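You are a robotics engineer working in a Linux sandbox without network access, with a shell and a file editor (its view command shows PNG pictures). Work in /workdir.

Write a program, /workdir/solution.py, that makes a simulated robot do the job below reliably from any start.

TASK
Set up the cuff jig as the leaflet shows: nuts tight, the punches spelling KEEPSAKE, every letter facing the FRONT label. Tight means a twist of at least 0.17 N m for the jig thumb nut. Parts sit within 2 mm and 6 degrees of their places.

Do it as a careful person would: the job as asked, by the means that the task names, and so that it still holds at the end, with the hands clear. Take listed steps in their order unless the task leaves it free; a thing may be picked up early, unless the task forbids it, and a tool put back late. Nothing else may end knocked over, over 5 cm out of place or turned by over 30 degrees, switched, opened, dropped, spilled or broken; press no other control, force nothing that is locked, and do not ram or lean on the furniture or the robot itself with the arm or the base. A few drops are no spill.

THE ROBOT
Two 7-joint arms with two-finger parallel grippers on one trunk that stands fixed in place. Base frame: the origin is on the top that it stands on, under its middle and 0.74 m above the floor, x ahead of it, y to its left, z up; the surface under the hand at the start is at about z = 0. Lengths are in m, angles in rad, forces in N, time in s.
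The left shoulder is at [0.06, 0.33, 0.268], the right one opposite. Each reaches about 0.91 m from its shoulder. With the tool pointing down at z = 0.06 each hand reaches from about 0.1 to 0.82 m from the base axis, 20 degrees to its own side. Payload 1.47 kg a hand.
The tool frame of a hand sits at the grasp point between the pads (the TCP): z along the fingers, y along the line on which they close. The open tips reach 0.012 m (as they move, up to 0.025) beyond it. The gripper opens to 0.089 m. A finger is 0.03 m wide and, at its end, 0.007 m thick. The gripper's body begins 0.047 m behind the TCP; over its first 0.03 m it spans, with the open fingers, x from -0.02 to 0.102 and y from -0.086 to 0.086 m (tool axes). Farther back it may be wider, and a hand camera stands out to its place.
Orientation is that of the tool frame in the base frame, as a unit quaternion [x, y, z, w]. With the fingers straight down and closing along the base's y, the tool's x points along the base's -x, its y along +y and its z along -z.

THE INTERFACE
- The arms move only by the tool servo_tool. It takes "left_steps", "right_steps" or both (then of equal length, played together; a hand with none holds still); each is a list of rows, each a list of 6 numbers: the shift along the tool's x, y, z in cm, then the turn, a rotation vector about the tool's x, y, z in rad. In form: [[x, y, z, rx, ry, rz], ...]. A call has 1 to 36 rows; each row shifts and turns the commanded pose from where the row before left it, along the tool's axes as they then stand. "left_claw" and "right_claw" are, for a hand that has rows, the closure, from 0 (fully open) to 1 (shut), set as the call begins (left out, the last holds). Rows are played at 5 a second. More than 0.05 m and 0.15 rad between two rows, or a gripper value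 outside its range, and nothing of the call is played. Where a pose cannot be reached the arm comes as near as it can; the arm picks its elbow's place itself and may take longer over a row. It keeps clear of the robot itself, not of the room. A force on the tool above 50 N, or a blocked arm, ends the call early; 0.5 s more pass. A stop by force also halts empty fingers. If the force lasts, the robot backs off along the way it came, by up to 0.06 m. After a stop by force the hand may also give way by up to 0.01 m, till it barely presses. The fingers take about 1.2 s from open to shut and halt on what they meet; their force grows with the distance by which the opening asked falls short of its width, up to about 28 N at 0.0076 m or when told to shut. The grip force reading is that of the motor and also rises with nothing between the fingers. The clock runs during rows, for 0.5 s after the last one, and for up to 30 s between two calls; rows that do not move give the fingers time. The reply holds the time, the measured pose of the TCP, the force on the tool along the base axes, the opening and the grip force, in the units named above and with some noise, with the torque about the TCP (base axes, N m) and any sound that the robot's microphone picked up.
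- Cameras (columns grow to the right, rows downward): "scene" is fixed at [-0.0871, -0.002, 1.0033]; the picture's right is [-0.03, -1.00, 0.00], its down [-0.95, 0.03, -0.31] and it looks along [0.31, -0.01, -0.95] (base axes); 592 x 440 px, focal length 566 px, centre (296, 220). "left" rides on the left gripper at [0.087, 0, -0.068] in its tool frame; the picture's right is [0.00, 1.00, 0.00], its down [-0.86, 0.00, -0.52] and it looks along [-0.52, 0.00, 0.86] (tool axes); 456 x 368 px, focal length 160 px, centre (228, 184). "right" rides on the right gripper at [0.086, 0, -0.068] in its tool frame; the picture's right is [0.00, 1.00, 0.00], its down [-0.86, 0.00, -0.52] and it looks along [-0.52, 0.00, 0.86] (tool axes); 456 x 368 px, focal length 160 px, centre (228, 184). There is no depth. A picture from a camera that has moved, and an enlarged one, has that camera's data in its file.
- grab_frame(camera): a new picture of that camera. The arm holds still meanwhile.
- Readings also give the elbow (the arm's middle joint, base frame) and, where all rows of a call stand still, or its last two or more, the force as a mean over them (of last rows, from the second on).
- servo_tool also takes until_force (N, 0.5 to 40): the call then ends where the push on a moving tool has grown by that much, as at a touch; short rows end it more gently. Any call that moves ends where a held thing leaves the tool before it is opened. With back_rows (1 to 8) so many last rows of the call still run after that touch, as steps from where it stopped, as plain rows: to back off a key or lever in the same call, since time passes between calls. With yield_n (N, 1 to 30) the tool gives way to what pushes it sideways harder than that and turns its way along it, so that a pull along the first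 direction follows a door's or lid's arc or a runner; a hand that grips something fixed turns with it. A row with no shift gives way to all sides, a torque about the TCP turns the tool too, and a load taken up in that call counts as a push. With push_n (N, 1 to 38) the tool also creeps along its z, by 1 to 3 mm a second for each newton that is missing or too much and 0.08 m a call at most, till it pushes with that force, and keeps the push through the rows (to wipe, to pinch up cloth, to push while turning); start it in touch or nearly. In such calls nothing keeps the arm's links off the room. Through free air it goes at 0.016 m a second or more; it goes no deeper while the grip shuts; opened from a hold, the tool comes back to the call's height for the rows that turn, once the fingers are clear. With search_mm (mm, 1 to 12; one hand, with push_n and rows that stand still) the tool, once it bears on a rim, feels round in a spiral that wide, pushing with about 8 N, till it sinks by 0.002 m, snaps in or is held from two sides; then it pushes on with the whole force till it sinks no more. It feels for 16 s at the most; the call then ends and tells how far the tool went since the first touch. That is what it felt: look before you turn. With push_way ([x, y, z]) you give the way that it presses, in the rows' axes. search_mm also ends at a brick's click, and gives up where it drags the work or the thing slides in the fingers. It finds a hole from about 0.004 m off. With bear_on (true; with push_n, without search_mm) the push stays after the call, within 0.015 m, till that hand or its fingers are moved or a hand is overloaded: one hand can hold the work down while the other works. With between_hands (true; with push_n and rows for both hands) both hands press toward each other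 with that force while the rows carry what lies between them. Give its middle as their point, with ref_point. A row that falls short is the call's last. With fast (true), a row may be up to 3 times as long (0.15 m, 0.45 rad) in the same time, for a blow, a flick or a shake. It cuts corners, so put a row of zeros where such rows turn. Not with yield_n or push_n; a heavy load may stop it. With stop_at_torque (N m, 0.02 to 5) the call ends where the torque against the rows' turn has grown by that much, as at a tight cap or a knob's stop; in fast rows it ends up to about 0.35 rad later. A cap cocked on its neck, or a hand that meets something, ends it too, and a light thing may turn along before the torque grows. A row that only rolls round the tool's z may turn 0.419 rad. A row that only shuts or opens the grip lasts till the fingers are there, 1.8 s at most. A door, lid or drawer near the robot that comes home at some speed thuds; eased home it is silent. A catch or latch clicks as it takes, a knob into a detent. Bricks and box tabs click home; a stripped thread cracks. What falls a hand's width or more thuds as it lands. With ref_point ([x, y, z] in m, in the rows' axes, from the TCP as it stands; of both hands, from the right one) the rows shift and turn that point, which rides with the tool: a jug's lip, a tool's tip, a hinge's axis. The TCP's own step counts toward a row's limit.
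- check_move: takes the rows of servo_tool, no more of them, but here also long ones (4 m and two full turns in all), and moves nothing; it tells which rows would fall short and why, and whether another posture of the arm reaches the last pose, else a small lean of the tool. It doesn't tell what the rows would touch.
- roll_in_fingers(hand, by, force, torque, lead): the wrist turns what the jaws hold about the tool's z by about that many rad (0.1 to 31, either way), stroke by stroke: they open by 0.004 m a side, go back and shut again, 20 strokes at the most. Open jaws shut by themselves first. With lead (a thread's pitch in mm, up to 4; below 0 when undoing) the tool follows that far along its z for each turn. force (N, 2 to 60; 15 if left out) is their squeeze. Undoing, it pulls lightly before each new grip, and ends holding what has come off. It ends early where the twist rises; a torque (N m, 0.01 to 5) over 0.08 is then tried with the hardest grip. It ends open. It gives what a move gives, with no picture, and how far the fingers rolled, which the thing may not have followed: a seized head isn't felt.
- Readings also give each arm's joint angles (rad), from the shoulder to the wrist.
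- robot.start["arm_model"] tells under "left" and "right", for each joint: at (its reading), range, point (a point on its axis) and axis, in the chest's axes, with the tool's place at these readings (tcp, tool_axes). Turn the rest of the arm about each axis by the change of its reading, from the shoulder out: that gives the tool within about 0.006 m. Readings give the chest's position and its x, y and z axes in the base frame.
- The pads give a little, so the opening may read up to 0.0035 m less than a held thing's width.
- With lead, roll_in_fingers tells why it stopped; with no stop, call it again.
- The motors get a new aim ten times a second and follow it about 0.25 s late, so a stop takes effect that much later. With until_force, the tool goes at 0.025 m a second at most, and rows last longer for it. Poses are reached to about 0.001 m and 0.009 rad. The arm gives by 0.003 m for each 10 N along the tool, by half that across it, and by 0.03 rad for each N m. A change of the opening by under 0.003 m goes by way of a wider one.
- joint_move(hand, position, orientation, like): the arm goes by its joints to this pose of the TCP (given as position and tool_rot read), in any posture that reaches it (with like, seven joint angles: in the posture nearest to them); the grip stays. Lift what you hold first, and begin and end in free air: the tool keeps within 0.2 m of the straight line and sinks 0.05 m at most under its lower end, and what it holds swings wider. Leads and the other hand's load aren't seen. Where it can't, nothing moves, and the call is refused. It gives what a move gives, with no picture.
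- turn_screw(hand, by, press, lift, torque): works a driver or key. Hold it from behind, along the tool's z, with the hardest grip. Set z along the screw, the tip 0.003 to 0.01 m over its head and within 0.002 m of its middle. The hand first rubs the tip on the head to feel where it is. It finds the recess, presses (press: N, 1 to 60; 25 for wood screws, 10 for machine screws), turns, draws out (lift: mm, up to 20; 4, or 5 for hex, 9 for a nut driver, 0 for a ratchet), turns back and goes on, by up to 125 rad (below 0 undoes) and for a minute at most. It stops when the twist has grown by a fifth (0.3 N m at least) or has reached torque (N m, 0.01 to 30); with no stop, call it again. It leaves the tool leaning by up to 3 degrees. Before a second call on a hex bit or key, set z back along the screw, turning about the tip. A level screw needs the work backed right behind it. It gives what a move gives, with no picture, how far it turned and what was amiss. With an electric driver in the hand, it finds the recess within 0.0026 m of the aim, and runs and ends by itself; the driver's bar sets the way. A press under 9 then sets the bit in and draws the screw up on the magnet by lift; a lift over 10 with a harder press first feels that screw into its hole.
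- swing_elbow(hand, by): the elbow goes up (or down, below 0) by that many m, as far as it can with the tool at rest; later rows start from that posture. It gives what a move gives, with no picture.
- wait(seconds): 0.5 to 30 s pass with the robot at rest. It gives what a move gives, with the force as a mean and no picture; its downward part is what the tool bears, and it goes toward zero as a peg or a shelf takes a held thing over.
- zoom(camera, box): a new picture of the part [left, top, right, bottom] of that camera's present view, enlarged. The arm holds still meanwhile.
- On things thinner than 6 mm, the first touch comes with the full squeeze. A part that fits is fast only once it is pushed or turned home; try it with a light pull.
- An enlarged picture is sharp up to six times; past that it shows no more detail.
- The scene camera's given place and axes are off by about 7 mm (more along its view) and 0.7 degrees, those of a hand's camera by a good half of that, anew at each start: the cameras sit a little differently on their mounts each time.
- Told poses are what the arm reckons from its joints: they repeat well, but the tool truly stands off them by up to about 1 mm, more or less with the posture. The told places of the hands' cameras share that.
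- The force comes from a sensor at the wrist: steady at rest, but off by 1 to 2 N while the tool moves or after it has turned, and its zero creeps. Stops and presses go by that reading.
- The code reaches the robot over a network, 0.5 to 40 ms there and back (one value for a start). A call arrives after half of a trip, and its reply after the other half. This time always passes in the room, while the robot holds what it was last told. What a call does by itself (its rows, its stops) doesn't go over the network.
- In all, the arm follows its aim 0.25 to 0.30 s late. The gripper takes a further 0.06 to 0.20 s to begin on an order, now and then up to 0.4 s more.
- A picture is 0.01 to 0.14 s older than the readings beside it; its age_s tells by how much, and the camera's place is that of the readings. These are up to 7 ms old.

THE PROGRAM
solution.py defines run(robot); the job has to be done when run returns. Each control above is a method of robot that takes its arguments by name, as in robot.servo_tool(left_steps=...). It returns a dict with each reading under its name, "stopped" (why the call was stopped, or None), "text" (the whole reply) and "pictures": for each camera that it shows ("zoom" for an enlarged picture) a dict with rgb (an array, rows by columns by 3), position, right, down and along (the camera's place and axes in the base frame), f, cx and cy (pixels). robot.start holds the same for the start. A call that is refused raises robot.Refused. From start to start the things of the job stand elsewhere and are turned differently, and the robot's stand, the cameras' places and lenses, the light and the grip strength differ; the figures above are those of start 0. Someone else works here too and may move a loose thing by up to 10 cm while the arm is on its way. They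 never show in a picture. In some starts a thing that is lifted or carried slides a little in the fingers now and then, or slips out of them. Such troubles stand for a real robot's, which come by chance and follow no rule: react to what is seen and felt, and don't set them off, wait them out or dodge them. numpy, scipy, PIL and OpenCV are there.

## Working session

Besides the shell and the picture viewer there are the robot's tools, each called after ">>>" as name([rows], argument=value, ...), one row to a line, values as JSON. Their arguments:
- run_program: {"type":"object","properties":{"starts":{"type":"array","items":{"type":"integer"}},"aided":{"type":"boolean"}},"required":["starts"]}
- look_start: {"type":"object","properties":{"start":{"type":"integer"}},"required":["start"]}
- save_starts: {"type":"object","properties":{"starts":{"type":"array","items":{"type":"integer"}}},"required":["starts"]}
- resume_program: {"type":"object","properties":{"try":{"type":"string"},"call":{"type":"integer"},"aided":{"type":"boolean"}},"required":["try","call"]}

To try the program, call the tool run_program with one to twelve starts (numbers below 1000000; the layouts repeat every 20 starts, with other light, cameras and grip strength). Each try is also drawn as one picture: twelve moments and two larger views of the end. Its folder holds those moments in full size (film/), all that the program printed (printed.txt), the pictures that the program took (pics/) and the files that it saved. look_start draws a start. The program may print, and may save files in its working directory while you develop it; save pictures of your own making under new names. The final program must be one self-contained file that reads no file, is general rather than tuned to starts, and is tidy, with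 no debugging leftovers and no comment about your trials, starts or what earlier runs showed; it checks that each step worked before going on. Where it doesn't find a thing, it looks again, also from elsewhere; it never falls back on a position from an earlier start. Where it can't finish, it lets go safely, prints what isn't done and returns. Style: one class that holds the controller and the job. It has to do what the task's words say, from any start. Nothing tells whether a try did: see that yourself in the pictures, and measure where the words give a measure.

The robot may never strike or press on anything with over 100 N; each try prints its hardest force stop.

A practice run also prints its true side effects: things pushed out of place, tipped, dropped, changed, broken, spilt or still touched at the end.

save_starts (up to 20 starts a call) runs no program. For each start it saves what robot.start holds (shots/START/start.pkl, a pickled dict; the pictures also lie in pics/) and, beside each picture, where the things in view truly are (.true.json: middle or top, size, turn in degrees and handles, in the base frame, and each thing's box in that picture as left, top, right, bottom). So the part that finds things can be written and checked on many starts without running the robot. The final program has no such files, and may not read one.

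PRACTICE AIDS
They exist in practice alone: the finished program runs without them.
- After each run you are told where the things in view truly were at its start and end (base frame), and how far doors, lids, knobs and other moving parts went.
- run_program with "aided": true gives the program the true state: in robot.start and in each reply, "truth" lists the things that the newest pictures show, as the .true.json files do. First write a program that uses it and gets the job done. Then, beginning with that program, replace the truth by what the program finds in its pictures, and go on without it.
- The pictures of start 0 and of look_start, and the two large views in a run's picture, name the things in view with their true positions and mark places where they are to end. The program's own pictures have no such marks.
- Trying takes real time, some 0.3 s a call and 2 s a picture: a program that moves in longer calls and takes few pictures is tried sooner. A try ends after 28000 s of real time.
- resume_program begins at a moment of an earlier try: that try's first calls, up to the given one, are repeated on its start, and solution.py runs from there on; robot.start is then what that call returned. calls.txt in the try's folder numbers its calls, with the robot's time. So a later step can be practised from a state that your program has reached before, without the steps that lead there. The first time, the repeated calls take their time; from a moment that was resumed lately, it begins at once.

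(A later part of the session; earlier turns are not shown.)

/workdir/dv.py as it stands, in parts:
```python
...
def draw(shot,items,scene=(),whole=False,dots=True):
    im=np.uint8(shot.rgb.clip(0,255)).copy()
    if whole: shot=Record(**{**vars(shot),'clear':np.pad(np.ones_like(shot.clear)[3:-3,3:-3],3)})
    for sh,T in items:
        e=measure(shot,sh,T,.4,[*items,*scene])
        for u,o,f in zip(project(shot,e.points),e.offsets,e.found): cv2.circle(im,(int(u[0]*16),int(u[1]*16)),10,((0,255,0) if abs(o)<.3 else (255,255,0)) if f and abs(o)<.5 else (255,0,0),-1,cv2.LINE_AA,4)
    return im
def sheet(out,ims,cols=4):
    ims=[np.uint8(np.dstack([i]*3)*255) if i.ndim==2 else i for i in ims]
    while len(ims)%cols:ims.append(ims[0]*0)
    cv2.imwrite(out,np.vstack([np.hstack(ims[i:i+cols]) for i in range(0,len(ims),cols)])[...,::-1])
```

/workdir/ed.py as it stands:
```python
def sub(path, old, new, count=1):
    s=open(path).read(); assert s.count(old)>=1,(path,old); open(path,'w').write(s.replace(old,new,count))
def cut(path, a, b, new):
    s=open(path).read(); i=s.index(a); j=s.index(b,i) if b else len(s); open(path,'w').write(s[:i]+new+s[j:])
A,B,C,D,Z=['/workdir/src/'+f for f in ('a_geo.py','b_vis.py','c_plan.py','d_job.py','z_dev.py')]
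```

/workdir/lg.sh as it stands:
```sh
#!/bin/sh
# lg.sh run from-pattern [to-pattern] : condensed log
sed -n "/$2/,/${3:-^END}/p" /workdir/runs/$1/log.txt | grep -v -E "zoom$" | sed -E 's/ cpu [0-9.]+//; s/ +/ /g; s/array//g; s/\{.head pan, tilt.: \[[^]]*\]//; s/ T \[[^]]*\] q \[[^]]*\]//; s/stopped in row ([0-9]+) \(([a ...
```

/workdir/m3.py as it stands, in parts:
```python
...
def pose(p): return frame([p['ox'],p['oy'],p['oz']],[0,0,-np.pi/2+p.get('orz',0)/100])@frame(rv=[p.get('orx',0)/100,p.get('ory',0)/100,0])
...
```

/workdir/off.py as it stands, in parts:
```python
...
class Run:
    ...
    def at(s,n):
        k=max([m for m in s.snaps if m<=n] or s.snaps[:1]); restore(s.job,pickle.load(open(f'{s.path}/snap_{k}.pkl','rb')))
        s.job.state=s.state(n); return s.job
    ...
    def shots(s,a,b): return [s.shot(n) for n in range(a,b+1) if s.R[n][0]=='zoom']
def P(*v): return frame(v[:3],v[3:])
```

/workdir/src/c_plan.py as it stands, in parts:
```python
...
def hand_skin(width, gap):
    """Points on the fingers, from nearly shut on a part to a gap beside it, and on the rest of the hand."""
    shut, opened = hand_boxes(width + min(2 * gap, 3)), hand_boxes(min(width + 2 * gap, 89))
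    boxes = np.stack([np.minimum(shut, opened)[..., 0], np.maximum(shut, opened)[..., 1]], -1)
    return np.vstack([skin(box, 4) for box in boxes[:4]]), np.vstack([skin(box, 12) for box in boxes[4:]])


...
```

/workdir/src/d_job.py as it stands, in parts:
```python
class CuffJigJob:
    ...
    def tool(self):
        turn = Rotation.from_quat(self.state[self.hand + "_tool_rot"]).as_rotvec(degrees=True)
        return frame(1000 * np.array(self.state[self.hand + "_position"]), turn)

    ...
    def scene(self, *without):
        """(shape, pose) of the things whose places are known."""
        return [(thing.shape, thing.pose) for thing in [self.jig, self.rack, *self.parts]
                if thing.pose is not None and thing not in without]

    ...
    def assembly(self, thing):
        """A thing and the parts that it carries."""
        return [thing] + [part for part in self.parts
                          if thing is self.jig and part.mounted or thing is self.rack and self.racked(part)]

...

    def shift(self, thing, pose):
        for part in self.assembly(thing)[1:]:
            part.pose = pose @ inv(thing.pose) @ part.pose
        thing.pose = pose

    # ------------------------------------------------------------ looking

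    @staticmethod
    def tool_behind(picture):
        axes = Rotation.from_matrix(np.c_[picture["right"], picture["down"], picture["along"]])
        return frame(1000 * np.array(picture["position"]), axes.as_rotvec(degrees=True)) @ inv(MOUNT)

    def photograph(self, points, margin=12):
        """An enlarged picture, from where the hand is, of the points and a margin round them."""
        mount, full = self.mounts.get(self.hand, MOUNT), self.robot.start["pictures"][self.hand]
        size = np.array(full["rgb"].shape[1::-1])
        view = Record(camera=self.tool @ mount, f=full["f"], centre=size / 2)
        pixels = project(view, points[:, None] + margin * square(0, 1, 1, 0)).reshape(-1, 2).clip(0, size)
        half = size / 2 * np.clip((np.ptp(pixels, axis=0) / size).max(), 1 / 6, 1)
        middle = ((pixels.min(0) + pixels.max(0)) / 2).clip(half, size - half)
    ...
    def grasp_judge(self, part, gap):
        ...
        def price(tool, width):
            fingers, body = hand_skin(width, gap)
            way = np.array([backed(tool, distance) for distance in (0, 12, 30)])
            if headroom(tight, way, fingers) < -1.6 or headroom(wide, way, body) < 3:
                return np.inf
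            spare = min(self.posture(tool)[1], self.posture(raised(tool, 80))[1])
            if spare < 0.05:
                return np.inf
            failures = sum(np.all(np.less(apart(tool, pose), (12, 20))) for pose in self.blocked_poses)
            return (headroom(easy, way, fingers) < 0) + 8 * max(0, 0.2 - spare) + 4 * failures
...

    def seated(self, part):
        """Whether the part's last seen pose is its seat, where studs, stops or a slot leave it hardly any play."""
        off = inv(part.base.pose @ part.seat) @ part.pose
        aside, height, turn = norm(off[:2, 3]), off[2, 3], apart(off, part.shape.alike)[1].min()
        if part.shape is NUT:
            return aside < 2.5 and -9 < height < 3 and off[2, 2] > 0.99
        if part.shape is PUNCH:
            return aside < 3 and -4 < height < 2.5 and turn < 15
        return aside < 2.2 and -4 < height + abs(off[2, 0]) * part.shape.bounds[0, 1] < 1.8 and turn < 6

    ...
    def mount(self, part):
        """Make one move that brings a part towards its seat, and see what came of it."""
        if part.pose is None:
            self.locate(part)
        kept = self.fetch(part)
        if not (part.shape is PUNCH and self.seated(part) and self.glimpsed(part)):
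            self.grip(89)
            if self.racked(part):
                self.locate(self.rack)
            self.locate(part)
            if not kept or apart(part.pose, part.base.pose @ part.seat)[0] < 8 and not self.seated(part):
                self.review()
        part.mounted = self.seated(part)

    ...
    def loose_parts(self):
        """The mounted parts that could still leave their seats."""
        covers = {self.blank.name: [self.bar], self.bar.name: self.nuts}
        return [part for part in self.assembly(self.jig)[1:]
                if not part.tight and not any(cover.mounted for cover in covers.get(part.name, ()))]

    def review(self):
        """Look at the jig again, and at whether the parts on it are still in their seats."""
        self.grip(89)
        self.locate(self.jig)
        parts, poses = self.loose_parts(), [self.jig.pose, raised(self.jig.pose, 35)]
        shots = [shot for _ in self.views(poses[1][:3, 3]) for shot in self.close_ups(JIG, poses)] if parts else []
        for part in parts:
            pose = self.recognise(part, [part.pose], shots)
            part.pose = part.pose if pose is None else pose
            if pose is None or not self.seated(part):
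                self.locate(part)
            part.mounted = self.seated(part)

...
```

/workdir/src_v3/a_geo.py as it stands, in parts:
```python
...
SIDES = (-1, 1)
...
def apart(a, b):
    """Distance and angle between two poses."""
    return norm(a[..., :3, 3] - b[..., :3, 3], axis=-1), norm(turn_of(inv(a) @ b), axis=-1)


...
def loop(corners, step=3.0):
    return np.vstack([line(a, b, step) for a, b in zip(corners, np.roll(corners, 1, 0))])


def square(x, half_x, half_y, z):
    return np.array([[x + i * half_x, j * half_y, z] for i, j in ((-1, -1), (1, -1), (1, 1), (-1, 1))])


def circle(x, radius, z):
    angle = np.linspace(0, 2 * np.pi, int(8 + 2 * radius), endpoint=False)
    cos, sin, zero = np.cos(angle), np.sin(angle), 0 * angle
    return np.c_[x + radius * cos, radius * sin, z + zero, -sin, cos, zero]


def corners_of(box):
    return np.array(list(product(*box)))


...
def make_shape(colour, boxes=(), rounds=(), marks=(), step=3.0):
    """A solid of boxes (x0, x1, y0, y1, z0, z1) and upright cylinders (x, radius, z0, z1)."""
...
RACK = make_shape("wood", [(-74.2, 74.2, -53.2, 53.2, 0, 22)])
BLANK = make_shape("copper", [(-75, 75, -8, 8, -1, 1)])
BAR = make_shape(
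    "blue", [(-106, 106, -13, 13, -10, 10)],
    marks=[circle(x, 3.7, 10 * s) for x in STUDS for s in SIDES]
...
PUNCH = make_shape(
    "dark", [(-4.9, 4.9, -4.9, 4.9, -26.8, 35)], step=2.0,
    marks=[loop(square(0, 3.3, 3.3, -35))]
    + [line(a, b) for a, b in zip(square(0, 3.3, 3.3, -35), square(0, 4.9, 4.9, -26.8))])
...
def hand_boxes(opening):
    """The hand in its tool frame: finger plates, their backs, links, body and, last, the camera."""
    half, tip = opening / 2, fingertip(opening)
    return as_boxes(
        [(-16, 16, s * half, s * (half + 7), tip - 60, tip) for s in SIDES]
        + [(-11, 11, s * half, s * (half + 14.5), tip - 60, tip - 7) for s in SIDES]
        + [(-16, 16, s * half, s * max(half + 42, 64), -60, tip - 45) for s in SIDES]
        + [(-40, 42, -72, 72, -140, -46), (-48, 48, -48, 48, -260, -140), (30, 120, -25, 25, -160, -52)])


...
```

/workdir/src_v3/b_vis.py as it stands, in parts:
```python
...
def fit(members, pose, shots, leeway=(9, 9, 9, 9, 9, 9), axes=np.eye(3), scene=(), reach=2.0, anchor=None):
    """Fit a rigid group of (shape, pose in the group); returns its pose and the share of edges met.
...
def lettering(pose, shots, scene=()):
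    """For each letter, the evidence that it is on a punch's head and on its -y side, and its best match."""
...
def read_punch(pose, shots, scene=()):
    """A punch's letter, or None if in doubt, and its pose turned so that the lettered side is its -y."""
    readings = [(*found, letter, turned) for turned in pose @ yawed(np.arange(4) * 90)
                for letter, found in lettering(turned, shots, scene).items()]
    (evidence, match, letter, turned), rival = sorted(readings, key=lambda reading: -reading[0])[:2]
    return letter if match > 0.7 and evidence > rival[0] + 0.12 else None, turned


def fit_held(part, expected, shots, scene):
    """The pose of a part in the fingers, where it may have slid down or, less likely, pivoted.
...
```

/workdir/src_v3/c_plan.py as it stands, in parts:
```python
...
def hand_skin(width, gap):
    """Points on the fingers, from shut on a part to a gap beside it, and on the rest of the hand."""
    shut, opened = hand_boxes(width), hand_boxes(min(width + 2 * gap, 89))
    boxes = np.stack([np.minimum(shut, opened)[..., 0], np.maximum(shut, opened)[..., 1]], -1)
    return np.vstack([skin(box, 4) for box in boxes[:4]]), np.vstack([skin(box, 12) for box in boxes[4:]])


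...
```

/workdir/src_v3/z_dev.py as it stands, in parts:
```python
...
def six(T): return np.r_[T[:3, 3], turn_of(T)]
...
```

```bash
cd /workdir && ./lg.sh 022_start47 '>> mount punch 7 (K) call 395' 'put punch' | cut -c1-170 | head -50; echo; ./lg.sh 022_start52 '>> mount blank call 73' 'put blank' | cut -c1-170 | head -36
```

```text
>> mount punch 7 (K) call 395
 plan punch 7 (K) -> ('grasp', ([ 0. , -0. , 39.8, -180. , 0. , 0. ]), 'guide bar', ([35., 0., 20., 0., 0., 0.])) 
 . 396 servo r t 975.5 [ 199.9 -151.5 162.2 90.3 -0.8 -0.2] w 19.3 F [0.1, 0.2, -0.1] 
 . 397 joint r t 977.6 [259.4 113.7 162.4 90.5 0.2 -0.2] w 19.3 F [-0.2, 0.1, -0.1] 
 . 398 servo r t 978.4 [259.6 113.2 162.5 90.5 0.1 -0.2] w 19.3 F [-0.2, 0.2, -0.2] 
 . 399 servo r t 979.6 [260.2 112.7 117.9 90.6 -0.1 0.1] w 19.3 F [-0.1, 0.0, -0.7] 
 track punch 7 (K) -> [259.9 112.8 46.5 0.2 0.4 -89.4] [0.94] ERR [-0.1 -0.2 -0.5] tilt 0/0.4
 . 401 servo r t 980.5 [259.1 112.6 111.1 90.8 -0.2 0.1] w 19.3 F [0.1, 0.1, -0.2] 
 . 402 servo r t 981.3 [261. 112.7 109.9 90.6 -0.2 -0. ] w 19.3 F [0.2, 0.1, -0.4] 
 settle -> None [ 0.9 0.2 -0.4 -0.2 -0.1 0. ]
 . 403 servo r t 983.1 [259.4 113.5 86.8 90.6 -0.7 0.5] w 19.3 F [-0.1, 0.1, 0.1] 
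 . 404 servo r t 984.9 [259.7 113.5 86.9 90.6 -0.7 0.4] w 10.1 F [0.8, -0.3, 0.1] 
 pick punch 7 (K) -> True 
 . 405 servo r t 986.1 [259.5 112.7 114.8 90.6 -0.8 0.5] w 10.1 F [-0.1, 0.2, -0.5] 
 . 406 servo r t 991.6 [ 198.6 -154.9 150.5 89.4 0.2 -0. ] w 10.1 F [-0.3, 0.1, -0.4] 
 carry punch 7 (K) -> None 
 track guide bar -> [ 199.3 -120.4 51. -0. -0. -90.1] [0.87] ERR [-0.7 -0.4 -1. ] tilt 0/0.0
 sight punch 7 (K) -> [2] slid [ 0.4 -0. -0. 0. 0.7 -0. ] ERR [-0.4 0.6 -0.8] tilt 1/0.9
 . 408 servo r t 993.5 [ 199.7 -155.8 139.7 90.2 -0.6 -0.2] w 10.1 F [-0.2, 0.1, -0.5] 
 settle -> None [ 0.4 -0.3 -0.5 -0.1 -0.2 0.2]
 track guide bar -> [ 199.2 -120.3 51. -0. -0. -90.3] [0.91] ERR [-0.8 -0.3 -1. ] tilt 0/0.0
 sight punch 7 (K) -> [2] slid [ 0.3 -0. -0. 0. 0.8 -0. ] ERR [-0.1 0.3 -0.6] tilt 0/0.3
 settle -> None [ 0.7 -0.3 -0.6 -0.2 -0.3 0.4]
 . 410 servo r t 996.4 [ 199.8 -155.3 130.6 90.2 -0.8 -0.2] w 10.1 F [-0.1, 0.1, 0.7] TOUCH 6
 . 411 servo r t 997.5 [ 199.9 -155. 130.6 90.2 -0.8 -0.2] w 10.1 F [-0.4, 0.1, 0.6] TOUCH 3
 lower [ 199. -155.5 111.3 -126.6 127.2 0.9] -> 19.347082403708683 
 . 412 servo r t 998.3 [ 198.2 -156.2 140.2 89.7 -0.7 -0.1] w 10.1 F [0.0, 0.1, -0.8] 
 track guide bar -> [ 199.3 -120.4 51. -0. -0. -90.1] [1.0] ERR [-0.7 -0.4 -1. ] tilt 0/0.0
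 sight punch 7 (K) -> [2] slid [ 0.3 -0. 0. 0. 0.8 -0. ] ERR [ 0.3 0. -0.1] tilt 0/0.1
 . 414 servo r t 1000.1 [ 200.2 -154.8 140.5 90.2 -0.7 -0.1] w 10.1 F [-0.3, 0.0, 0.0] 
 . 415 servo r t 1000.9 [ 198.6 -156.2 139.5 89.7 -0.7 0.4] w 10.1 F [0.0, -0.3, -0.6] 
 . 416 servo r t 1001.7 [ 199.8 -155.2 140.4 90.2 -0.7 -0.1] w 10.1 F [-0.2, -0.3, -0.6] 
 settle -> None [ 0.5 0.4 0.1 -0. -0.1 0.2]
 . 417 servo r t 1003.5 [ 200.3 -154.8 130.8 90.2 -0.7 -0.1] w 10.1 F [-0.2, 0.2, 0.5] TOUCH 6
 . 418 servo r t 1004.7 [ 200. -154.9 130.6 90.2 -0.8 -0.2] w 10.1 F [-0.1, -0.6, 0.8] TOUCH 3
 lower [ 199.3 -155.6 111.3 -126.8 127. 0.9] -> 19.286692048934185 
 . 419 servo r t 1005.5 [ 198.2 -156.4 139.9 89.7 -0.7 -0.1] w 10.1 F [0.0, -0.4, -0.6] 
 track guide bar -> [ 199.5 -119.9 51. -0. -0. -90. ] [0.9] ERR [-0.5 0.1 -1. ] tilt 0/0.0
 sight punch 7 (K) -> [2] slid [ 0.3 0. 0.1 -0. 0.8 0. ] ERR [-0.7 -0.2 -0.5] tilt 0/0.1
 . 421 servo r t 1007.2 [ 200. -154.3 140.5 90.2 -0.8 -0.2] w 10.1 F [-0.2, -0.3, -0.7] 
 . 422 servo r t 1008.0 [ 199.6 -155.7 140.3 89.7 -0.9 0.4] w 10.1 F [-0.1, -0.3, -0.4] 
 settle -> None [ 0.1 -0.5 -0.1 0.1 0.4 -0.3]
 . 423 servo r t 1009.8 [ 200.5 -155.5 130.3 89.7 -0.9 0.4] w 10.1 F [-0.3, 0.1, 0.0] TOUCH 6
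 . 424 servo r t 1011.0 [ 199.9 -154.4 130.5 89.7 -0.9 0.4] w 10.1 F [0.0, -0.4, 0.6] TOUCH 3
 lower [ 199.5 -155.2 111.4 -126.9 126.9 0.9] -> 19.143755820695432 
 . 425 servo r t 1011.8 [ 199.1 -156.8 140.6 90.2 -0.8 -0.2] w 10.1 F [0.3, -0.1, -0.3] 
 track guide bar -> [ 199.3 -120.6 51. -0. -0. -90.1] [1.0] ERR [-0.7 -0.6 -1. ] tilt 0/0.0
 sight punch 7 (K) -> [2] slid [ 0.3 -0. 0.1 0. 0.8 -0. ] ERR [ 0.2 0.5 -0.8] tilt 0/0.2
 settle -> None [-0.2 -0.9 0.2 0.1 -0.2 0.3]
 . 427 servo r t 1014.5 [ 199.8 -155.8 130.3 90.2 -0.8 -0.2] w 10.1 F [-0.4, -0.1, 0.6] TOUCH 6

>> mount blank call 73
 plan blank -> ('grasp', ([ 0., -0., 18., -180., 0., 0.]), 'jig', ([ 0., 0., 28., 0., 0., 180.])) 
 . 74 joint r t 149.8 [435.6 -19.7 78.1 90.2 -0.2 0.1] w 88.8 F [0.0, 0.9, -0.7] 
 . 75 servo r t 151.4 [435.4 -19.7 77.9 90.2 -0.2 0.1] w 25.1 F [0.0, 0.6, -0.7] 
 . 76 servo r t 152.3 [436.7 -19.8 71.8 90.2 -0.2 0.1] w 25.1 F [-0.2, 0.6, -0.6] 
 track blank -> [434.8 -19.7 21.6 0.1 0.1 -89.8] [0.94] ERR [-0.2 0.3 0.6] tilt 0/0.1
 . 79 servo r t 153.2 [434.4 -18.9 62.1 90.2 0.3 -0.3] w 25.1 F [0.0, 0.8, -0.8] 
 settle -> None [-0.4 0.8 0.1 -0.4 -0.3 -0. ]
 . 80 servo r t 155.2 [434.3 -20.3 38. 90.1 -0.3 0.2] w 25.1 F [0.2, 0.2, 0.0] 
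 . 81 servo r t 157.1 [434.3 -20.3 38. 90.1 -0.3 0.2] w 15.5 F [0.3, 0.2, 0.2] 
 pick blank -> True 
 . 82 servo r t 157.9 [435.1 -19.6 45.9 90.1 -0.3 0.2] w 15.5 F [0.0, -0.1, -0.4] 
 . 83 servo r t 165.7 [300.6 -19.2 107.8 -90.2 -0.2 0. ] w 15.8 F [0.3, -0.1, -0.5] 
 . 84 servo r t 166.7 [300.3 -19.7 72.1 -90.2 -0.2 0. ] w 15.5 F [-0.1, 0.2, -0.5] 
 carry blank -> None 
 track jig -> [300.6 -19.9 8.6 0. -0. -89.8] [0.85] ERR [0.6 0.1 0.1] tilt 0/0.0
 sight blank -> [2] slid [ 2.5 -0. -0.1 0. -0.3 -0. ] ERR [0.3 2.8 0.8] tilt 0/0.5
 . 87 servo r t 168.8 [300.3 -23. 60.1 -89.7 0.2 0. ] w 15.5 F [0.0, 0.1, -1.0] 
 . 88 servo r t 169.6 [300.5 -21.9 61.2 -89.7 0.3 0.2] w 15.5 F [0.2, -0.1, -0.6] 
 settle -> None [-0.1 0.6 0.3 0. -0.2 0.2]
 track jig -> [300.6 -20.1 8.6 -0. -0. -89.8] [0.83] ERR [ 0.6 -0.1 0.1] tilt 0/0.0
 sight blank -> [2] slid [ 0.6 0. -0.1 0. 0. 0. ] ERR [0.5 3.3 1. ] tilt 1/0.2
 . 91 servo r t 171.6 [301.7 -23. 60.8 -90.2 0.4 -0.4] w 15.5 F [0.3, 0.1, -0.3] 
 . 92 servo r t 172.4 [300.4 -23.9 60.7 -89.7 0.3 0.2] w 15.5 F [0.2, 0.0, -0.5] 
 . 93 servo r t 173.2 [300.9 -23.3 61.2 -89.7 0.3 0.2] w 15.5 F [0.0, 0.1, -0.3] 
 . 94 servo r t 173.9 [299.8 -23. 61.2 -89.7 0.3 0.2] w 15.5 F [0.0, 0.1, -0.4] 
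 settle -> None [-0.8 0.3 0.4 0. -0.2 0.2]
 . 95 servo r t 175.3 [300. -23.1 58.3 -89.7 0.2 0.1] w 15.5 F [-0.1, 0.0, 0.7] TOUCH 4
 lower [ 300.6 -23.3 52.8 -127. -127.3 -0.3] -> 5.4803034357176585 
 . 96 servo r t 176.1 [300. -22.9 61.5 -90.2 0.2 -0.4] w 15.5 F [0.0, -0.2, -0.7] 
 track jig -> [300.5 -19.7 8.6 -0. -0. -89.9] [0.77] ERR [0.5 0.3 0.1] tilt 0/0.0
 sight blank -> [2] slid [ 1.6 -0. 0.2 0. -1.3 -0. ] ERR [-0.1 5.3 0. ] tilt 1/1.4
 . 99 servo r t 178.1 [300.8 -25.7 60. -90.2 1.4 0.2] w 15.5 F [-0.1, 0.0, -0.4] 
 . 100 servo r t 178.9 [300.2 -23.7 61.8 -89.7 1.9 -0.2] w 15.5 F [0.1, 0.0, -0.5] 
 . 101 servo r t 179.7 [301.1 -24.1 60.4 -90.2 1.8 0.2] w 15.5 F [-0.4, -0.1, -0.1] 
 . 102 servo r t 180.5 [300.3 -23.5 61.5 -90.1 1.3 0.2] w 15.5 F [-0.1, -0.1, -0.4] 
```

```bash
cd /workdir && python3 - <<'E'
from ed import *
sub(C,'''from nearly shut on a part to a gap beside it, and on the rest of the hand."""
    shut, opened = hand_boxes(width + min(2 * gap, 3)), hand_boxes''','''from shut on a part to a gap beside it, and on the rest of the hand."""
    shut, opened = hand_boxes(width), hand_boxes''')
sub(D,"fingers, body = hand_skin(width, gap)","fingers, body = hand_skin(width + 3 * (part.shape is BLANK), gap)")
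E
cat dv.py; cat > t6.py <<'E'
from off import *
r=Run('runs/022_start52'); job=r.at(73)
ims=[]
for s in r.shots(85,86)+r.shots(89,90)+r.shots(97,98):
    ims.append(draw(s,[]))
sheet('v/a.png',ims,3)
E
python3 t6.py
```

```text
import pickle,glob,time,sys,os
exec(open('/workdir/src/a_geo.py').read()+open('/workdir/src/b_vis.py').read())
np.set_printoptions(precision=2,suppress=True,linewidth=170)
def told(d):
    T=np.eye(4);T[:3,:3]=Rotation.from_matrix(np.c_[d['right'],d['down'],d['along']]).as_matrix();T[:3,3]=np.array(d['position'])*1000
    return T@inv(MOUNT)
def load(f,mount=MOUNT,grey=1):
    d=pickle.load(open(f,'rb'));s=make_shot(d,told(d),mount,d['state']['right_gripper_width']*1000,grey);s.truth=d.get('truth');s.name=f;return s
def six(T): return np.r_[T[:3,3],turn_of(T)]
def draw(shot,items,scene=(),whole=False,dots=True):
    im=np.uint8(shot.rgb.clip(0,255)).copy()
    if whole: shot=Record(**{**vars(shot),'clear':np.pad(np.ones_like(shot.clear)[3:-3,3:-3],3)})
    for sh,T in items:
        e=measure(shot,sh,T,.4,[*items,*scene])
        for u,o,f in zip(project(shot,e.points),e.offsets,e.found): cv2.circle(im,(int(u[0]*16),int(u[1]*16)),10,((0,255,0) if abs(o)<.3 else (255,255,0)) if f and abs(o)<.5 else (255,0,0),-1,cv2.LINE_AA,4)
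    return im
def sheet(out,ims,cols=4):
    ims=[np.uint8(np.dstack([i]*3)*255) if i.ndim==2 else i for i in ims]
    while len(ims)%cols:ims.append(ims[0]*0)
    cv2.imwrite(out,np.vstack([np.hstack(ims[i:i+cols]) for i in range(0,len(ims),cols)])[...,::-1])
```

View /workdir/v/a.png

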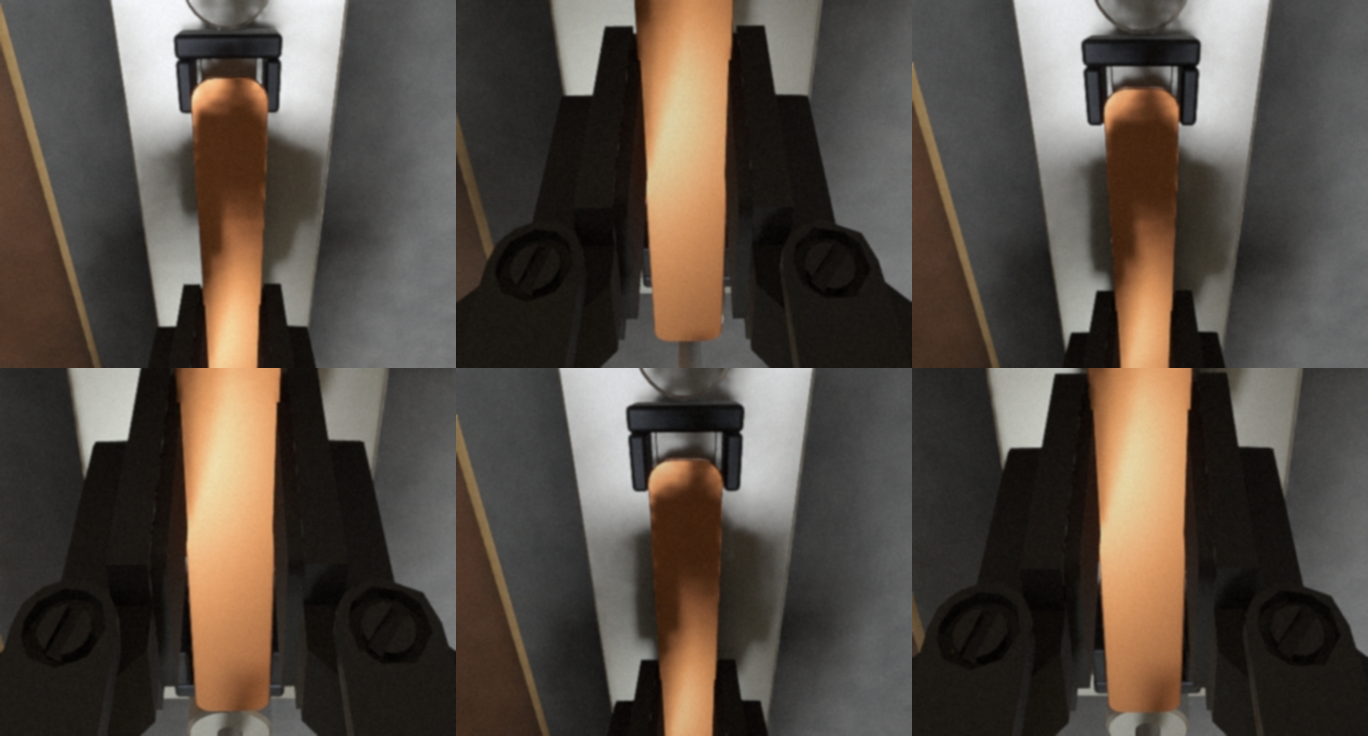

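```bash
cd /workdir && cat t2.py; cat > t6.py <<'E'
from off import *
r=Run('runs/022_start52'); job=r.at(73); job.blank.pose=None
ims=[]
S=r.shots(85,86)
exp=S[0].tool@inv(P(0,0,16.4,180,0,0))
got=fit_held(job.blank,exp,S,job.scene())
print(six(exp),six(got),[t['centre'] for t in S[0].truth if 'blank' in t['name']])
for s in S:
  for T in (exp,got):
    im=draw(s,[(BLANK,T)]); im[s.clear==0,2]+=60
    im=im[30:170,160:300] if s is S[0] else im[228:368,160:300]
    ims.append(cv2.resize(im,None,fx=3,fy=3))
sheet('v/a.png',ims,4)
E
python3 t6.py
```

```text
exec(open('off.py').read())
from multiprocessing import Pool
NAMES = dict(copper='copper cuff blank', blue='blue guide bar', brass='jig thumb nut', dark='cuff punch')
def cases(run):
    L=open(run+'/log.txt').read().split('\n'); zs=[]; k=0
    for l in L:
        if l.startswith('>> mount'): n0=int(l.split()[-1]); name=l[9:l.index(' call')]; k=0
        if l.startswith('   plan ') and 'grasp' in l and k==0: g=P(*np.array(re.findall(r'\[([^]]*)\]',l)[0].split(','),float))
        if l.endswith('zoom'): zs.append(int(l.split()[1]))
        elif l.startswith('     .'): zs=[]
        if l.startswith('   sight'):
            k+=1
            if k<=2: yield n0,name,g,list(zs)
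def one(run):
    rng=np.random.default_rng(1); r=Run(run); out=[]
    for n0,name,g,zs in cases(run):
        if sys.argv[1] not in name: continue
        j=r.at(n0); part=[p for p in j.parts if p.name==name][0]; shots=[r.shot(n) for n in zs]
        exp=shots[0].tool@inv(g); axes=shots[0].tool[:3,:3]; down = unit(axes[2, 1] * axes[:, 1] - UP)
        c=[(np.array(t['centre'])*1000,t['tilt']) for s in shots for t in s.truth if t['name']==NAMES[part.shape.colour]]
        if not c: continue
        c,tilt=min(c,key=lambda c:norm(c[0]-exp[:3,3]))
        if norm(c-exp[:3,3])>25: continue
        for s in (0,rng.uniform(2,12)):
            t=time.time()
            pose=fit_held(part,frame(-s*down)@exp,shots,j.scene(part))
            out.append((run[5:],name[:9],zs[0],round(s,1),((c-exp[:3,3])@axes)[::2].round(1),((pose[:3,3]-c)@axes)[::2].round(1),round(np.degrees(np.arccos(pose[2,2].clip(-1,1)))-tilt,1),time.time()-t))
    return out
with Pool(2) as p: R=sum(p.map(one,sorted(sum([glob.glob('runs/'+a) for a in sys.argv[2:]],[]))),[])
E=np.array([[*r[5],r[6]] for r in R]); print(len(R),'rms',np.sqrt((E**2).mean(0)),'mean',E.mean(0),'time',np.mean([r[7] for r in R]))
for r,e in zip(R,E):
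    if (abs(e)>[1.8,2.5,2.5]).any(): print(*r[:7])
[300.5  -19.61  55.52  -0.12  -0.02  89.86] [300.49 -17.07  55.58  -0.36   0.23  89.86] [[0.3, -0.02, 0.055]]
```

View /workdir/v/a.png

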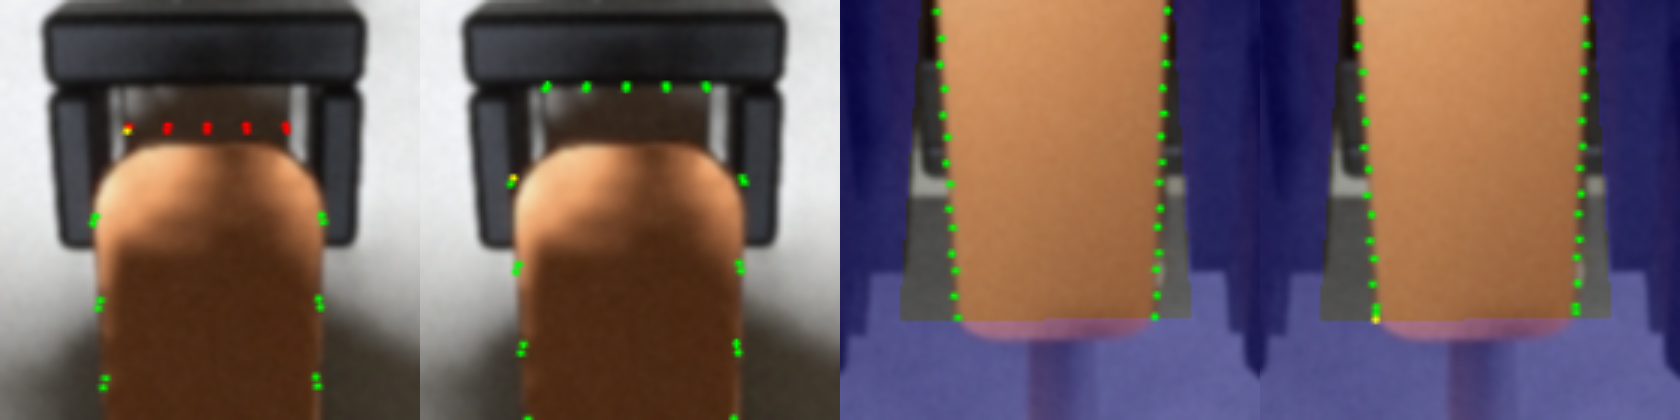

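```bash
cd /workdir && python3 - <<'E'
from ed import *
sub(A,'''def corners_of(box):''','''def rounded(half_x, half_y, radius, z):
    """Samples of the outline of a rectangle with round corners."""
    corners, inner = circle(0, radius, z), np.array([half_x, half_y]) - radius
    corners[:, :2] += np.sign(corners[:, :2].round(3)) * inner
    sides = loop(square(0, half_x, half_y, z))
    return np.vstack([corners, sides[(abs(sides[:, :2]) < inner).any(1)]])


def corners_of(box):''')
sub(A,'''BLANK = make_shape("copper", [(-75, 75, -8, 8, -1, 1)])
''','''BLANK = make_shape("copper", [(-75, 75, -8, 8, -1, 1)])
BLANK.edges = np.vstack([rounded(75, 8, 5, z) for z in SIDES])
''')
cut(D,'''        covers = {self.blank.name''','''    def review(self)''','''        covers = {self.blank.name: [self.bar], self.bar.name: self.nuts}
        return [part for part in self.assembly(self.jig)[1:]
                if not part.tight and all(self.off_seat(cover) > 40 for cover in covers.get(part.name, ()))]

''')
sub(D,'''    def seated(self, part):''','''    @staticmethod
    def off_seat(part):
        return apart(part.pose, part.base.pose @ part.seat)[0]

    def seated(self, part):''')
sub(D,"if not kept or apart(part.pose, part.base.pose @ part.seat)[0] < 8 and","if not kept or self.off_seat(part) < 12 and")
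E
python3 t6.py; python3 t2.py blank '022_*' '019_*'; ./lg.sh 022_start44 '>> mount right nut call 186' '>> tighten' | cut -c1-170 | head -70
```

```text
[300.5  -19.61  55.52  -0.12  -0.02  89.86] [300.49 -20.4   55.6    0.26  -0.4   89.83] [[0.3, -0.02, 0.055]]
86 rms [0.65 1.2  0.72] mean [-0.14  0.49  0.01] time 1.1087995213131572
019_start30 blank 197 7.1 [-0.2  1.7] [ 0.3 -2.7] -2.1
019_start30 blank 200 0 [-1.2  1.3] [ 0.8 -1.4] -2.8
019_start30 blank 200 11.5 [-1.2  1.3] [ 0.6 -1. ] -2.7
022_start47 blank 85 0 [-0.8 -2. ] [3.3 1.7] -0.7
022_start47 blank 85 7.1 [-0.8 -2. ] [-0.5 -2.8] -0.9
>> mount right nut call 186
 plan right nut -> ('grasp', ([ -1.5, 5.5, 23.6, 102. , 132.9, -13.4]), 'jig', ([92., 0., 67., 0., 0., 0.])) 
 . 187 joint r t 330.4 [ 230.3 -294.3 117.7 179.9 -14.9 0. ] w 88.9 F [0.3, 0.2, -0.5] 
 . 188 servo r t 332.0 [ 230. -294.4 118.1 179.8 -14.9 0. ] w 32.4 F [0.3, 0.0, -0.6] 
 . 189 servo r t 333.1 [ 229.4 -294.5 70.1 -179.7 -15.3 0.1] w 32.4 F [0.3, -0.2, -0.3] 
 track right nut -> [ 223.6 -294.5 14.8 0. -0. -105. ] [0.94] ERR [-1.4 -0.5 -0.2] tilt 0/0.0
 . 191 servo r t 333.8 [ 228.8 -294.4 62.7 -180. -14.9 -0.4] w 32.4 F [0.5, 0.0, -0.6] 
 settle -> None [-0.5 0.1 0.2 0.3 -0.1 -0. ]
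 . 192 servo r t 335.8 [ 230.4 -294.9 38.4 179.7 -15.1 0.4] w 32.4 F [0.2, 0.0, 0.0] 
 . 193 servo r t 337.7 [ 230.6 -294.9 38.4 179.7 -15.1 0.4] w 23.8 F [0.2, 0.3, 0.4] 
 pick right nut -> True 
 . 194 servo r t 338.4 [ 229.7 -294.9 46.1 179.7 -15.1 0.4] w 23.8 F [0.3, -0.1, -0.4] 
 . 195 servo r t 341.5 [ 204.6 -210.4 120.8 -164.8 -14.8 -0.1] w 23.8 F [-0.1, 0.0, -0.6] 
 carry right nut -> None 
 track jig -> [ 199.7 -119.9 8.1 -0. -0. -90.1] [0.94] ERR [-0.3 0.1 -0.4] tilt 0/0.0
 sight right nut -> [2] slid [-0.3 0. -0.4 0. 0.2 -0. ] ERR [0. 0.1 0.7] tilt 1/0.4
 . 197 servo r t 343.2 [ 205.6 -210.7 108.9 -165.4 -15.1 0.3] w 23.8 F [0.3, -0.2, -0.6] 
 settle -> None [ 0.4 -0.3 -0.3 -0.2 -0.1 -0.3]
 track jig -> [ 199.7 -120. 8.1 0. -0. -90.3] [0.98] ERR [-0.3 0. -0.4] tilt 0/0.0
 sight right nut -> [2] slid [-0.2 0. -0.5 0. 0.3 -0. ] ERR [ 0.1 -0.3 0.9] tilt 0/0.3
 . 199 servo r t 344.9 [ 204.8 -210.3 108.7 -165.4 -15.4 -0.2] w 23.8 F [0.4, 0.1, -0.5] 
 . 200 servo r t 345.6 [ 204.9 -209.8 109.5 -165.1 -15.1 0.1] w 23.8 F [-0.1, 0.3, -0.3] 
 . 201 servo r t 346.3 [ 204.9 -211.6 109.2 -165.2 -15.2 -0. ] w 23.8 F [0.4, 0.2, -0.5] 
 . 202 servo r t 347.0 [ 204.8 -210.1 109.2 -165.6 -15.2 0.1] w 23.8 F [0.3, 0.1, -0.6] 
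 settle -> None [ 0.1 0.4 0. -0. -0.1 -0.3]
 . 203 servo r t 348.6 [ 205.3 -210.2 103.8 -165.6 -15.2 0.1] w 23.8 F [-0.1, 0.2, -0.1] TOUCH 6
 . 204 servo r t 360.6 [ 197.4 -213.2 96.8 -170.1 -15.8 0.2] w 23.0 F [-1.0, -5.4, 9.4] {'the right tool went since the first touch': [-0.0079, -0.0029, -0.0013]} SEARCH
 lower [ 204.7 -210.5 98.2 175.1 22.5 -23.5] -> -1.352316954342598 
 put right nut -> [ 199.1 -212. 75.1 0. -0. -90.3] 
 . 205 servo r t 361.9 [ 197.4 -213.3 96.7 -170.1 -15.8 0.2] w 32.4 F [0.0, -0.1, -0.2] 
 . 206 servo r t 363.0 [ 196.3 -213.1 129.1 -169.4 -15.4 -0.2] w 32.4 F [0.0, 0.0, -0.1] 
 . 207 servo r t 364.5 [ 196.4 -213.1 129. -169.4 -15.6 -0.2] w 88.9 F [-0.1, -0.1, -0.2] 
>> locate right nut call 207
 . 208 joint r t 367.3 [ 228.6 -181.8 210. 101.1 -0.1 0.1] w 88.9 F [-0.7, -0.4, 0.0] 
 . 210 joint r t 370.4 [ 229.2 -182.1 210.2 -138.7 -0. 0. ] w 88.9 F [-0.2, 0.1, 0.1] 
 . 212 joint r t 373.5 [ 229.1 -182. 210. -18.8 0.1 0.1] w 88.9 F [-1.0, -0.8, 1.2] 
 recognise right nut -> [ 190.9 -214.8 74.9 -0. -0. -147.5] [0.97, 0.51] ERR [-0.1 -0.8 -0.1] tilt 0/0.0
 seated right nut -> False [ 2.5 -8.9 -0.3 -0. -0. -57.6]
>> mount right nut call 213
 plan right nut -> ('grasp', ([ -4.7, -1.3, 20.7, -21.6, 163.7, 2.8]), 'jig', ([ 92., 0., 67., 0., 0., -60.])) 
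 . 214 joint r t 378.5 [ 194.1 -211.1 127.4 -132.4 -15.2 0.2] w 88.9 F [-0.3, -0.1, 0.0] 
 . 215 servo r t 380.0 [ 194.1 -211.1 127.4 -132.4 -15.2 0.2] w 32.0 F [0.0, -0.1, -0.1] 
 . 216 servo r t 380.7 [ 194. -211.1 127.3 -132.6 -14.8 -0.2] w 32.0 F [-0.3, -0.3, -0.2] 
 track right nut -> [ 190.9 -214.5 74.9 0. -0. -147.5] [0.93] ERR [-0.1 -0.5 -0.1] tilt 0/0.0
 . 218 servo r t 381.5 [ 194.1 -211.3 119.9 -132.6 -14.8 -0.2] w 32.0 F [-0.3, -0.2, -0.3] 
 settle -> None [-0.1 -0.4 0.3 0.3 0.1 -0.2]
 . 219 servo r t 383.4 [ 194.6 -210.6 96.1 -132.7 -15. 0.5] w 32.0 F [0.2, 0.4, 0.1] 
 . 220 servo r t 385.1 [ 194.5 -210.8 95.9 -132.7 -15. 0.5] w 23.0 F [0.0, -0.2, 0.0] 
 pick right nut -> True 
 . 221 servo r t 386.0 [ 195. -211.2 104.8 -132.4 -15. 0.3] w 23.0 F [0.2, 0.1, -0.4] 
 . 222 servo r t 388.5 [ 203. -209.1 116.1 -134.9 -14.9 -0.1] w 23.0 F [0.2, 0.0, -0.6] 
 carry right nut -> None 
 track jig -> None [0.17] 
 sight right nut -> [2] slid [ 0.1 -0. 0.2 0. -0.5 -0. ] ERR [-0.4 0.5 0.7] tilt 1/0.4
>> locate jig call 223
 . 224 servo r t 390.1 [ 202.9 -209.1 135.6 -134.9 -15.3 -0.1] w 23.0 F [0.2, -0.1, -0.8] 
 . 225 joint r t 393.3 [ 200. -120.4 143.2 116.4 -0.3 0. ] w 23.0 F [0.0, 0.1, -0.3] 
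 . 227 joint r t 396.4 [ 199.7 -120.6 143. -123.7 -0.1 -0.1] w 23.0 F [-0.3, 0.1, -0.4] 
 . 229 joint r t 399.5 [ 199.7 -120.5 143.2 -3.8 -0. 0. ] w 23.0 F [-0.9, -0.8, 1.2] 
 recognise jig -> None 
 . 231 joint r t 407.6 [ 199.8 -120.5 142.7 116.5 -0.1 -0.1] w 22.6 F [-0.1, -0.1, -0.4] 
 . 233 joint r t 410.7 [ 199.5 -120.7 142.7 -123.9 -0.1 -0.1] w 22.6 F [-0.3, 0.0, -0.2] 
 . 235 joint r t 413.8 [ 199.6 -120.6 143.6 -3.6 0. 0.1] w 22.6 F [-0.9, -0.8, 1.5] 
 . 237 joint r t 420.1 [ 184.6 -135.5 124.4 117.3 -0. 0.2] w 22.6 F [0.0, 0.1, -0.2] 
 . 239 joint r t 423.2 [ 184.3 -135.6 123.9 -122.8 0. 0. ] w 22.6 F [-0.2, 0.2, -0.6] 
 . 241 joint r t 426.3 [ 184.1 -135.3 123.4 -2.5 0. 0.1] w 22.6 F [-0.9, -1.1, 0.7] 
 recognise jig -> [ 193.6 -124. 8.1 -0. -0. -92.6] [0.73, 0.59] ERR [-0.4 -0. -0.4] tilt 0/0.0
 . 243 servo r t 434.6 [ 193.2 -212.2 118.2 -137.6 -15.1 0.3] w 22.6 F [0.2, 0.2, -0.6] 
 carry right nut -> None 
 track jig -> [ 193.7 -124. 8.1 -0. 0. -92.7] [0.96] ERR [-0.3 0. -0.4] tilt 0/0.0
```

View /workdir/v/a.png

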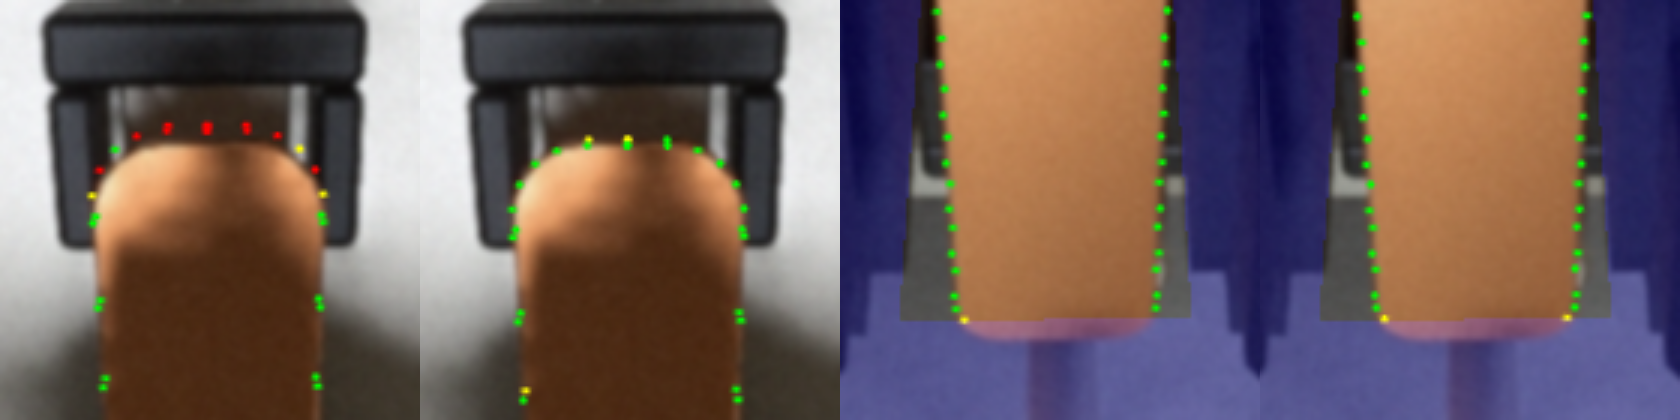

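```bash
cd /workdir && python3 - <<'E'
from ed import *
sub(A,"        + [(-40, 42, -72, 72, -140, -46), (-48, 48, -48, 48, -260, -140), (30, 120, -25, 25, -160, -52)])","        + [(-22, 42, -72, 72, -76, -46), (-40, 42, -72, 72, -140, -76), (-48, 48, -48, 48, -260, -140),\n           (30, 120, -25, 25, -160, -52)])")
E
python3 t2.py blank '022_*' '019_*'; grep -h -B1 -A1 SEARCH runs/0{19,22}_*/log.txt | sed -E 's/ T \[.*\] q \[[^]]*\]//; s/stopped in row.*/TOUCH/; s/ +/ /g; s/the right tool went since the first touch//' | cut -c1-130 | head -80; grep -c 'lower' runs/022_*/log.txt | tr '\n' ' '
cat > t6.py <<'E'
from off import *
r=Run('runs/022_start46'); job=r.at(319)
S=r.shots(337,344)
true=job.bar.pose@job.punches[2].seat
ims=[draw(s,[]) for s in S]+[draw(s,[(PUNCH,true)],job.scene(job.punches[2])) for s in S]
sheet('v/a.png',ims,4)
print(lettering(true,S[:1],job.scene(job.punches[2])))
p,q=fit([(PUNCH,np.eye(4))],true,S[1:],scene=job.scene(job.punches[2])); print(six(p),q,read_punch(p,S[1:],job.scene(job.punches[2]))[0])
for s in S[1:]: print(lettering(p,[s],job.scene(job.punches[2])))
E
python3 t6.py | sed 's/np.float64//g' | sed -E 's/([0-9]\.[0-9][0-9])[0-9]+/\1/g'
```

```text
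86 rms [0.65 1.2  0.72] mean [-0.14  0.49  0.01] time 1.1432745290357014
019_start30 blank 197 7.1 [-0.2  1.7] [ 0.3 -2.7] -2.1
019_start30 blank 200 0 [-1.2  1.3] [ 0.8 -1.4] -2.8
019_start30 blank 200 11.5 [-1.2  1.3] [ 0.6 -1. ] -2.7
022_start47 blank 85 0 [-0.8 -2. ] [3.3 1.7] -0.7
022_start47 blank 85 7.1 [-0.8 -2. ] [-0.5 -2.8] -0.9
 . 279 servo r t 484.4 [200.3 -32.9 104.7 89.9 -15.1 -0.1] w 24.1 F [0.3, -0.1, 0.0] TOUCH
 . 280 servo r t 490.7 [201.4 -34.5 97.7 90.3 -15.8 -0.2] w 22.7 F [3.5, -0.9, 0.1] TOUCH
 lower [ 200.2 -33.4 99. -118.9 119.5 15.7] -> -1.2555388454024978 cpu 0.0
--
 . 153 servo r t 273.8 [200.9 -33. 104.5 105.4 -15.4 -0.3] w 23.7 F [0.2, 0.1, 0.2] TOUCH
 . 154 servo r t 276.1 [201.4 -33.4 98.6 105.5 -15.5 -0.1] w 23.7 F [-0.2, 0.0, 0.8] TOUCH
 lower [ 200.8 -33.1 98.5 -134.8 103.3 17.9] -> 0.11523244014681211 cpu 0.0
--
 . 150 servo r t 269.9 [205.4 -29. 103.6 165.8 -15. -0.2] w 23.6 F [0.4, -0.6, -0.4] TOUCH
 . 151 servo r t 287.5 [202.5 -32.1 96.8 161.1 -15.3 -0.8] w 22.8 F [6.5, 0.1, 3.9] {'': [-0.0032, -0.0028, -0.0014]} SEARCH
 lower [ 205. -29. 98. -175.2 22.3 23.2] -> -1.1624174763394706 cpu 0.0
--
 . 160 servo r t 292.5 [ 199.8 -119.5 115.4 90.2 0.4 0.2] w 26.0 F [-0.7, 0.2, -2.6] TOUCH
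 . 161 servo r t 303.1 [ 204.6 -120.8 82.2 86.9 -0.8 0.7] w 26.0 F [0.0, 0.7, -2.1] TOUCH
 lower [ 199.9 -119.7 82.9 127.3 -127. 0.1] -> -0.6628576920961393 cpu 0.0
--
 . 158 servo r t 274.4 [206.1 20.6 103.7 -15.2 15. 0.2] w 23.3 F [-0.1, -0.3, 0.3] TOUCH
 . 159 servo r t 276.8 [206.3 20.1 97.4 -15.3 15.3 0.3] w 23.3 F [-0.2, 0.0, 0.7] TOUCH
 lower [ 206.3 20.5 97.4 -21.7 -163.7 -2.8] -> -0.0015147523391192408 cpu 0.0
--
 . 158 servo r t 270.6 [300.4 22.1 101. -30. -0.3 -0.3] w 24.1 F [0.0, 0.1, -0.1] TOUCH
 . 159 servo r t 276.9 [300. 21.7 94.5 -30.3 -0.2 0.3] w 24.1 F [-0.8, -0.9, 1.0] TOUCH
 lower [300. 22.1 94.8 46.6 173.5 -0.1] -> -0.34445356315215747 cpu 0.0
--
 . 190 servo r t 328.2 [ 204.3 -163.4 102.8 164.9 -14.6 -0. ] w 24.0 F [-0.3, 0.9, -0.9] TOUCH
 . 191 servo r t 332.5 [ 204. -163.3 97.3 164.8 -14.2 0. ] w 24.0 F [-0.2, 0.6, 0.2] TOUCH
 lower [ 204.5 -163.8 97.5 -175. 23.6 22.7] -> -0.1560367256093258 cpu 0.0
--
 . 203 servo r t 348.6 [ 205.3 -210.2 103.8 -165.6 -15.2 0.1] w 23.8 F [-0.1, 0.2, -0.1] TOUCH
 . 204 servo r t 360.6 [ 197.4 -213.2 96.8 -170.1 -15.8 0.2] w 23.0 F [-1.0, -5.4, 9.4] {'': [-0.0079, -0.0029, -0.0013]} SEARCH
 lower [ 204.7 -210.5 98.2 175.1 22.5 -23.5] -> -1.352316954342598 cpu 0.0
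--
 . 251 servo r t 441.5 [ 193.8 -212.1 102.9 -138. -14.1 0.1] w 22.6 F [0.2, -0.3, 0.0] TOUCH
 . 252 servo r t 446.0 [ 193. -212.5 96.7 -139. -14.1 0.4] w 22.6 F [-0.6, 0.1, 0.5] TOUCH
 lower [ 192.8 -212.3 97. 162. 62.4 -20.6] -> -0.3311889224766702 cpu 0.0
--
 . 145 servo r t 252.4 [195.2 -22.1 108.7 -44.9 -16.1 0.2] w 22.9 F [-0.1, 0.1, 0.4] TOUCH
 . 146 servo r t 256.9 [195.9 -23.6 101.6 -45.4 -16.1 0.4] w 22.9 F [0.1, 0.4, 0.4] TOUCH
 lower [194.9 -22.5 102. 63.1 152.5 -8.9] -> -0.4356044982211813 cpu 0.0
--
 . 133 servo r t 241.3 [200.5 -93.2 107. -90. -15.5 -0.2] w 26.1 F [0.3, 0.2, -2.4] TOUCH
 . 134 servo r t 246.5 [200.1 -94.3 74.8 -90.2 -15.8 -0.4] w 26.1 F [0.2, 0.0, -2.2] TOUCH
 lower [200.4 -93.1 75.6 119.2 119.1 -15.8] -> -0.7705468655985328 cpu 0.0
--
 . 216 servo r t 326.7 [300.7 -20.1 103.6 -90.1 0.2 0.5] w 26.1 F [-0.1, 0.1, -2.5] TOUCH
 . 217 servo r t 341.1 [298.5 -22.7 71.3 -89.7 -0.7 -0.1] w 26.1 F [1.3, 1.5, -1.8] TOUCH
 lower [300.6 -20. 72.5 127.2 127.2 -0.2] -> -1.1967220882547451 cpu 0.0
runs/022_start23/log.txt:14 runs/022_start40/log.txt:12 runs/022_start41/log.txt:13 runs/022_start43/log.txt:18 runs/022_start44/log.txt:13 runs/022_start46/log.txt:35 runs/022_start47/log.txt:128 runs/022_start49/log.txt:12 runs/022_start50/log.txt:12 runs/022_start52/log.txt:10 {'K': ((0.0), (0.34)), 'E': ((0.0), (0.47)), 'P': ((0.0), (0.35)), 'S': ((0.0), (0.38)), 'A': ((0.0), (0.18))}
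[200.35 -97.85  72.6   -0.16  -0.39 -86.03] 0.63 E
{'K': ((0.16), (0.66)), 'E': ((0.42), (0.92)), 'P': ((0.26), (0.76)), 'S': ((0.24), (0.74)), 'A': ((0.06), (0.56))}
{'K': ((0.14), (0.64)), 'E': ((0.42), (0.92)), 'P': ((0.26), (0.76)), 'S': ((0.25), (0.75)), 'A': ((0.10), (0.60))}
{'K': ((0.33), (0.66)), 'E': ((0.64), (0.91)), 'P': ((0.49), (0.77)), 'S': ((0.37), (0.73)), 'A': ((0.24), (0.63))}
```

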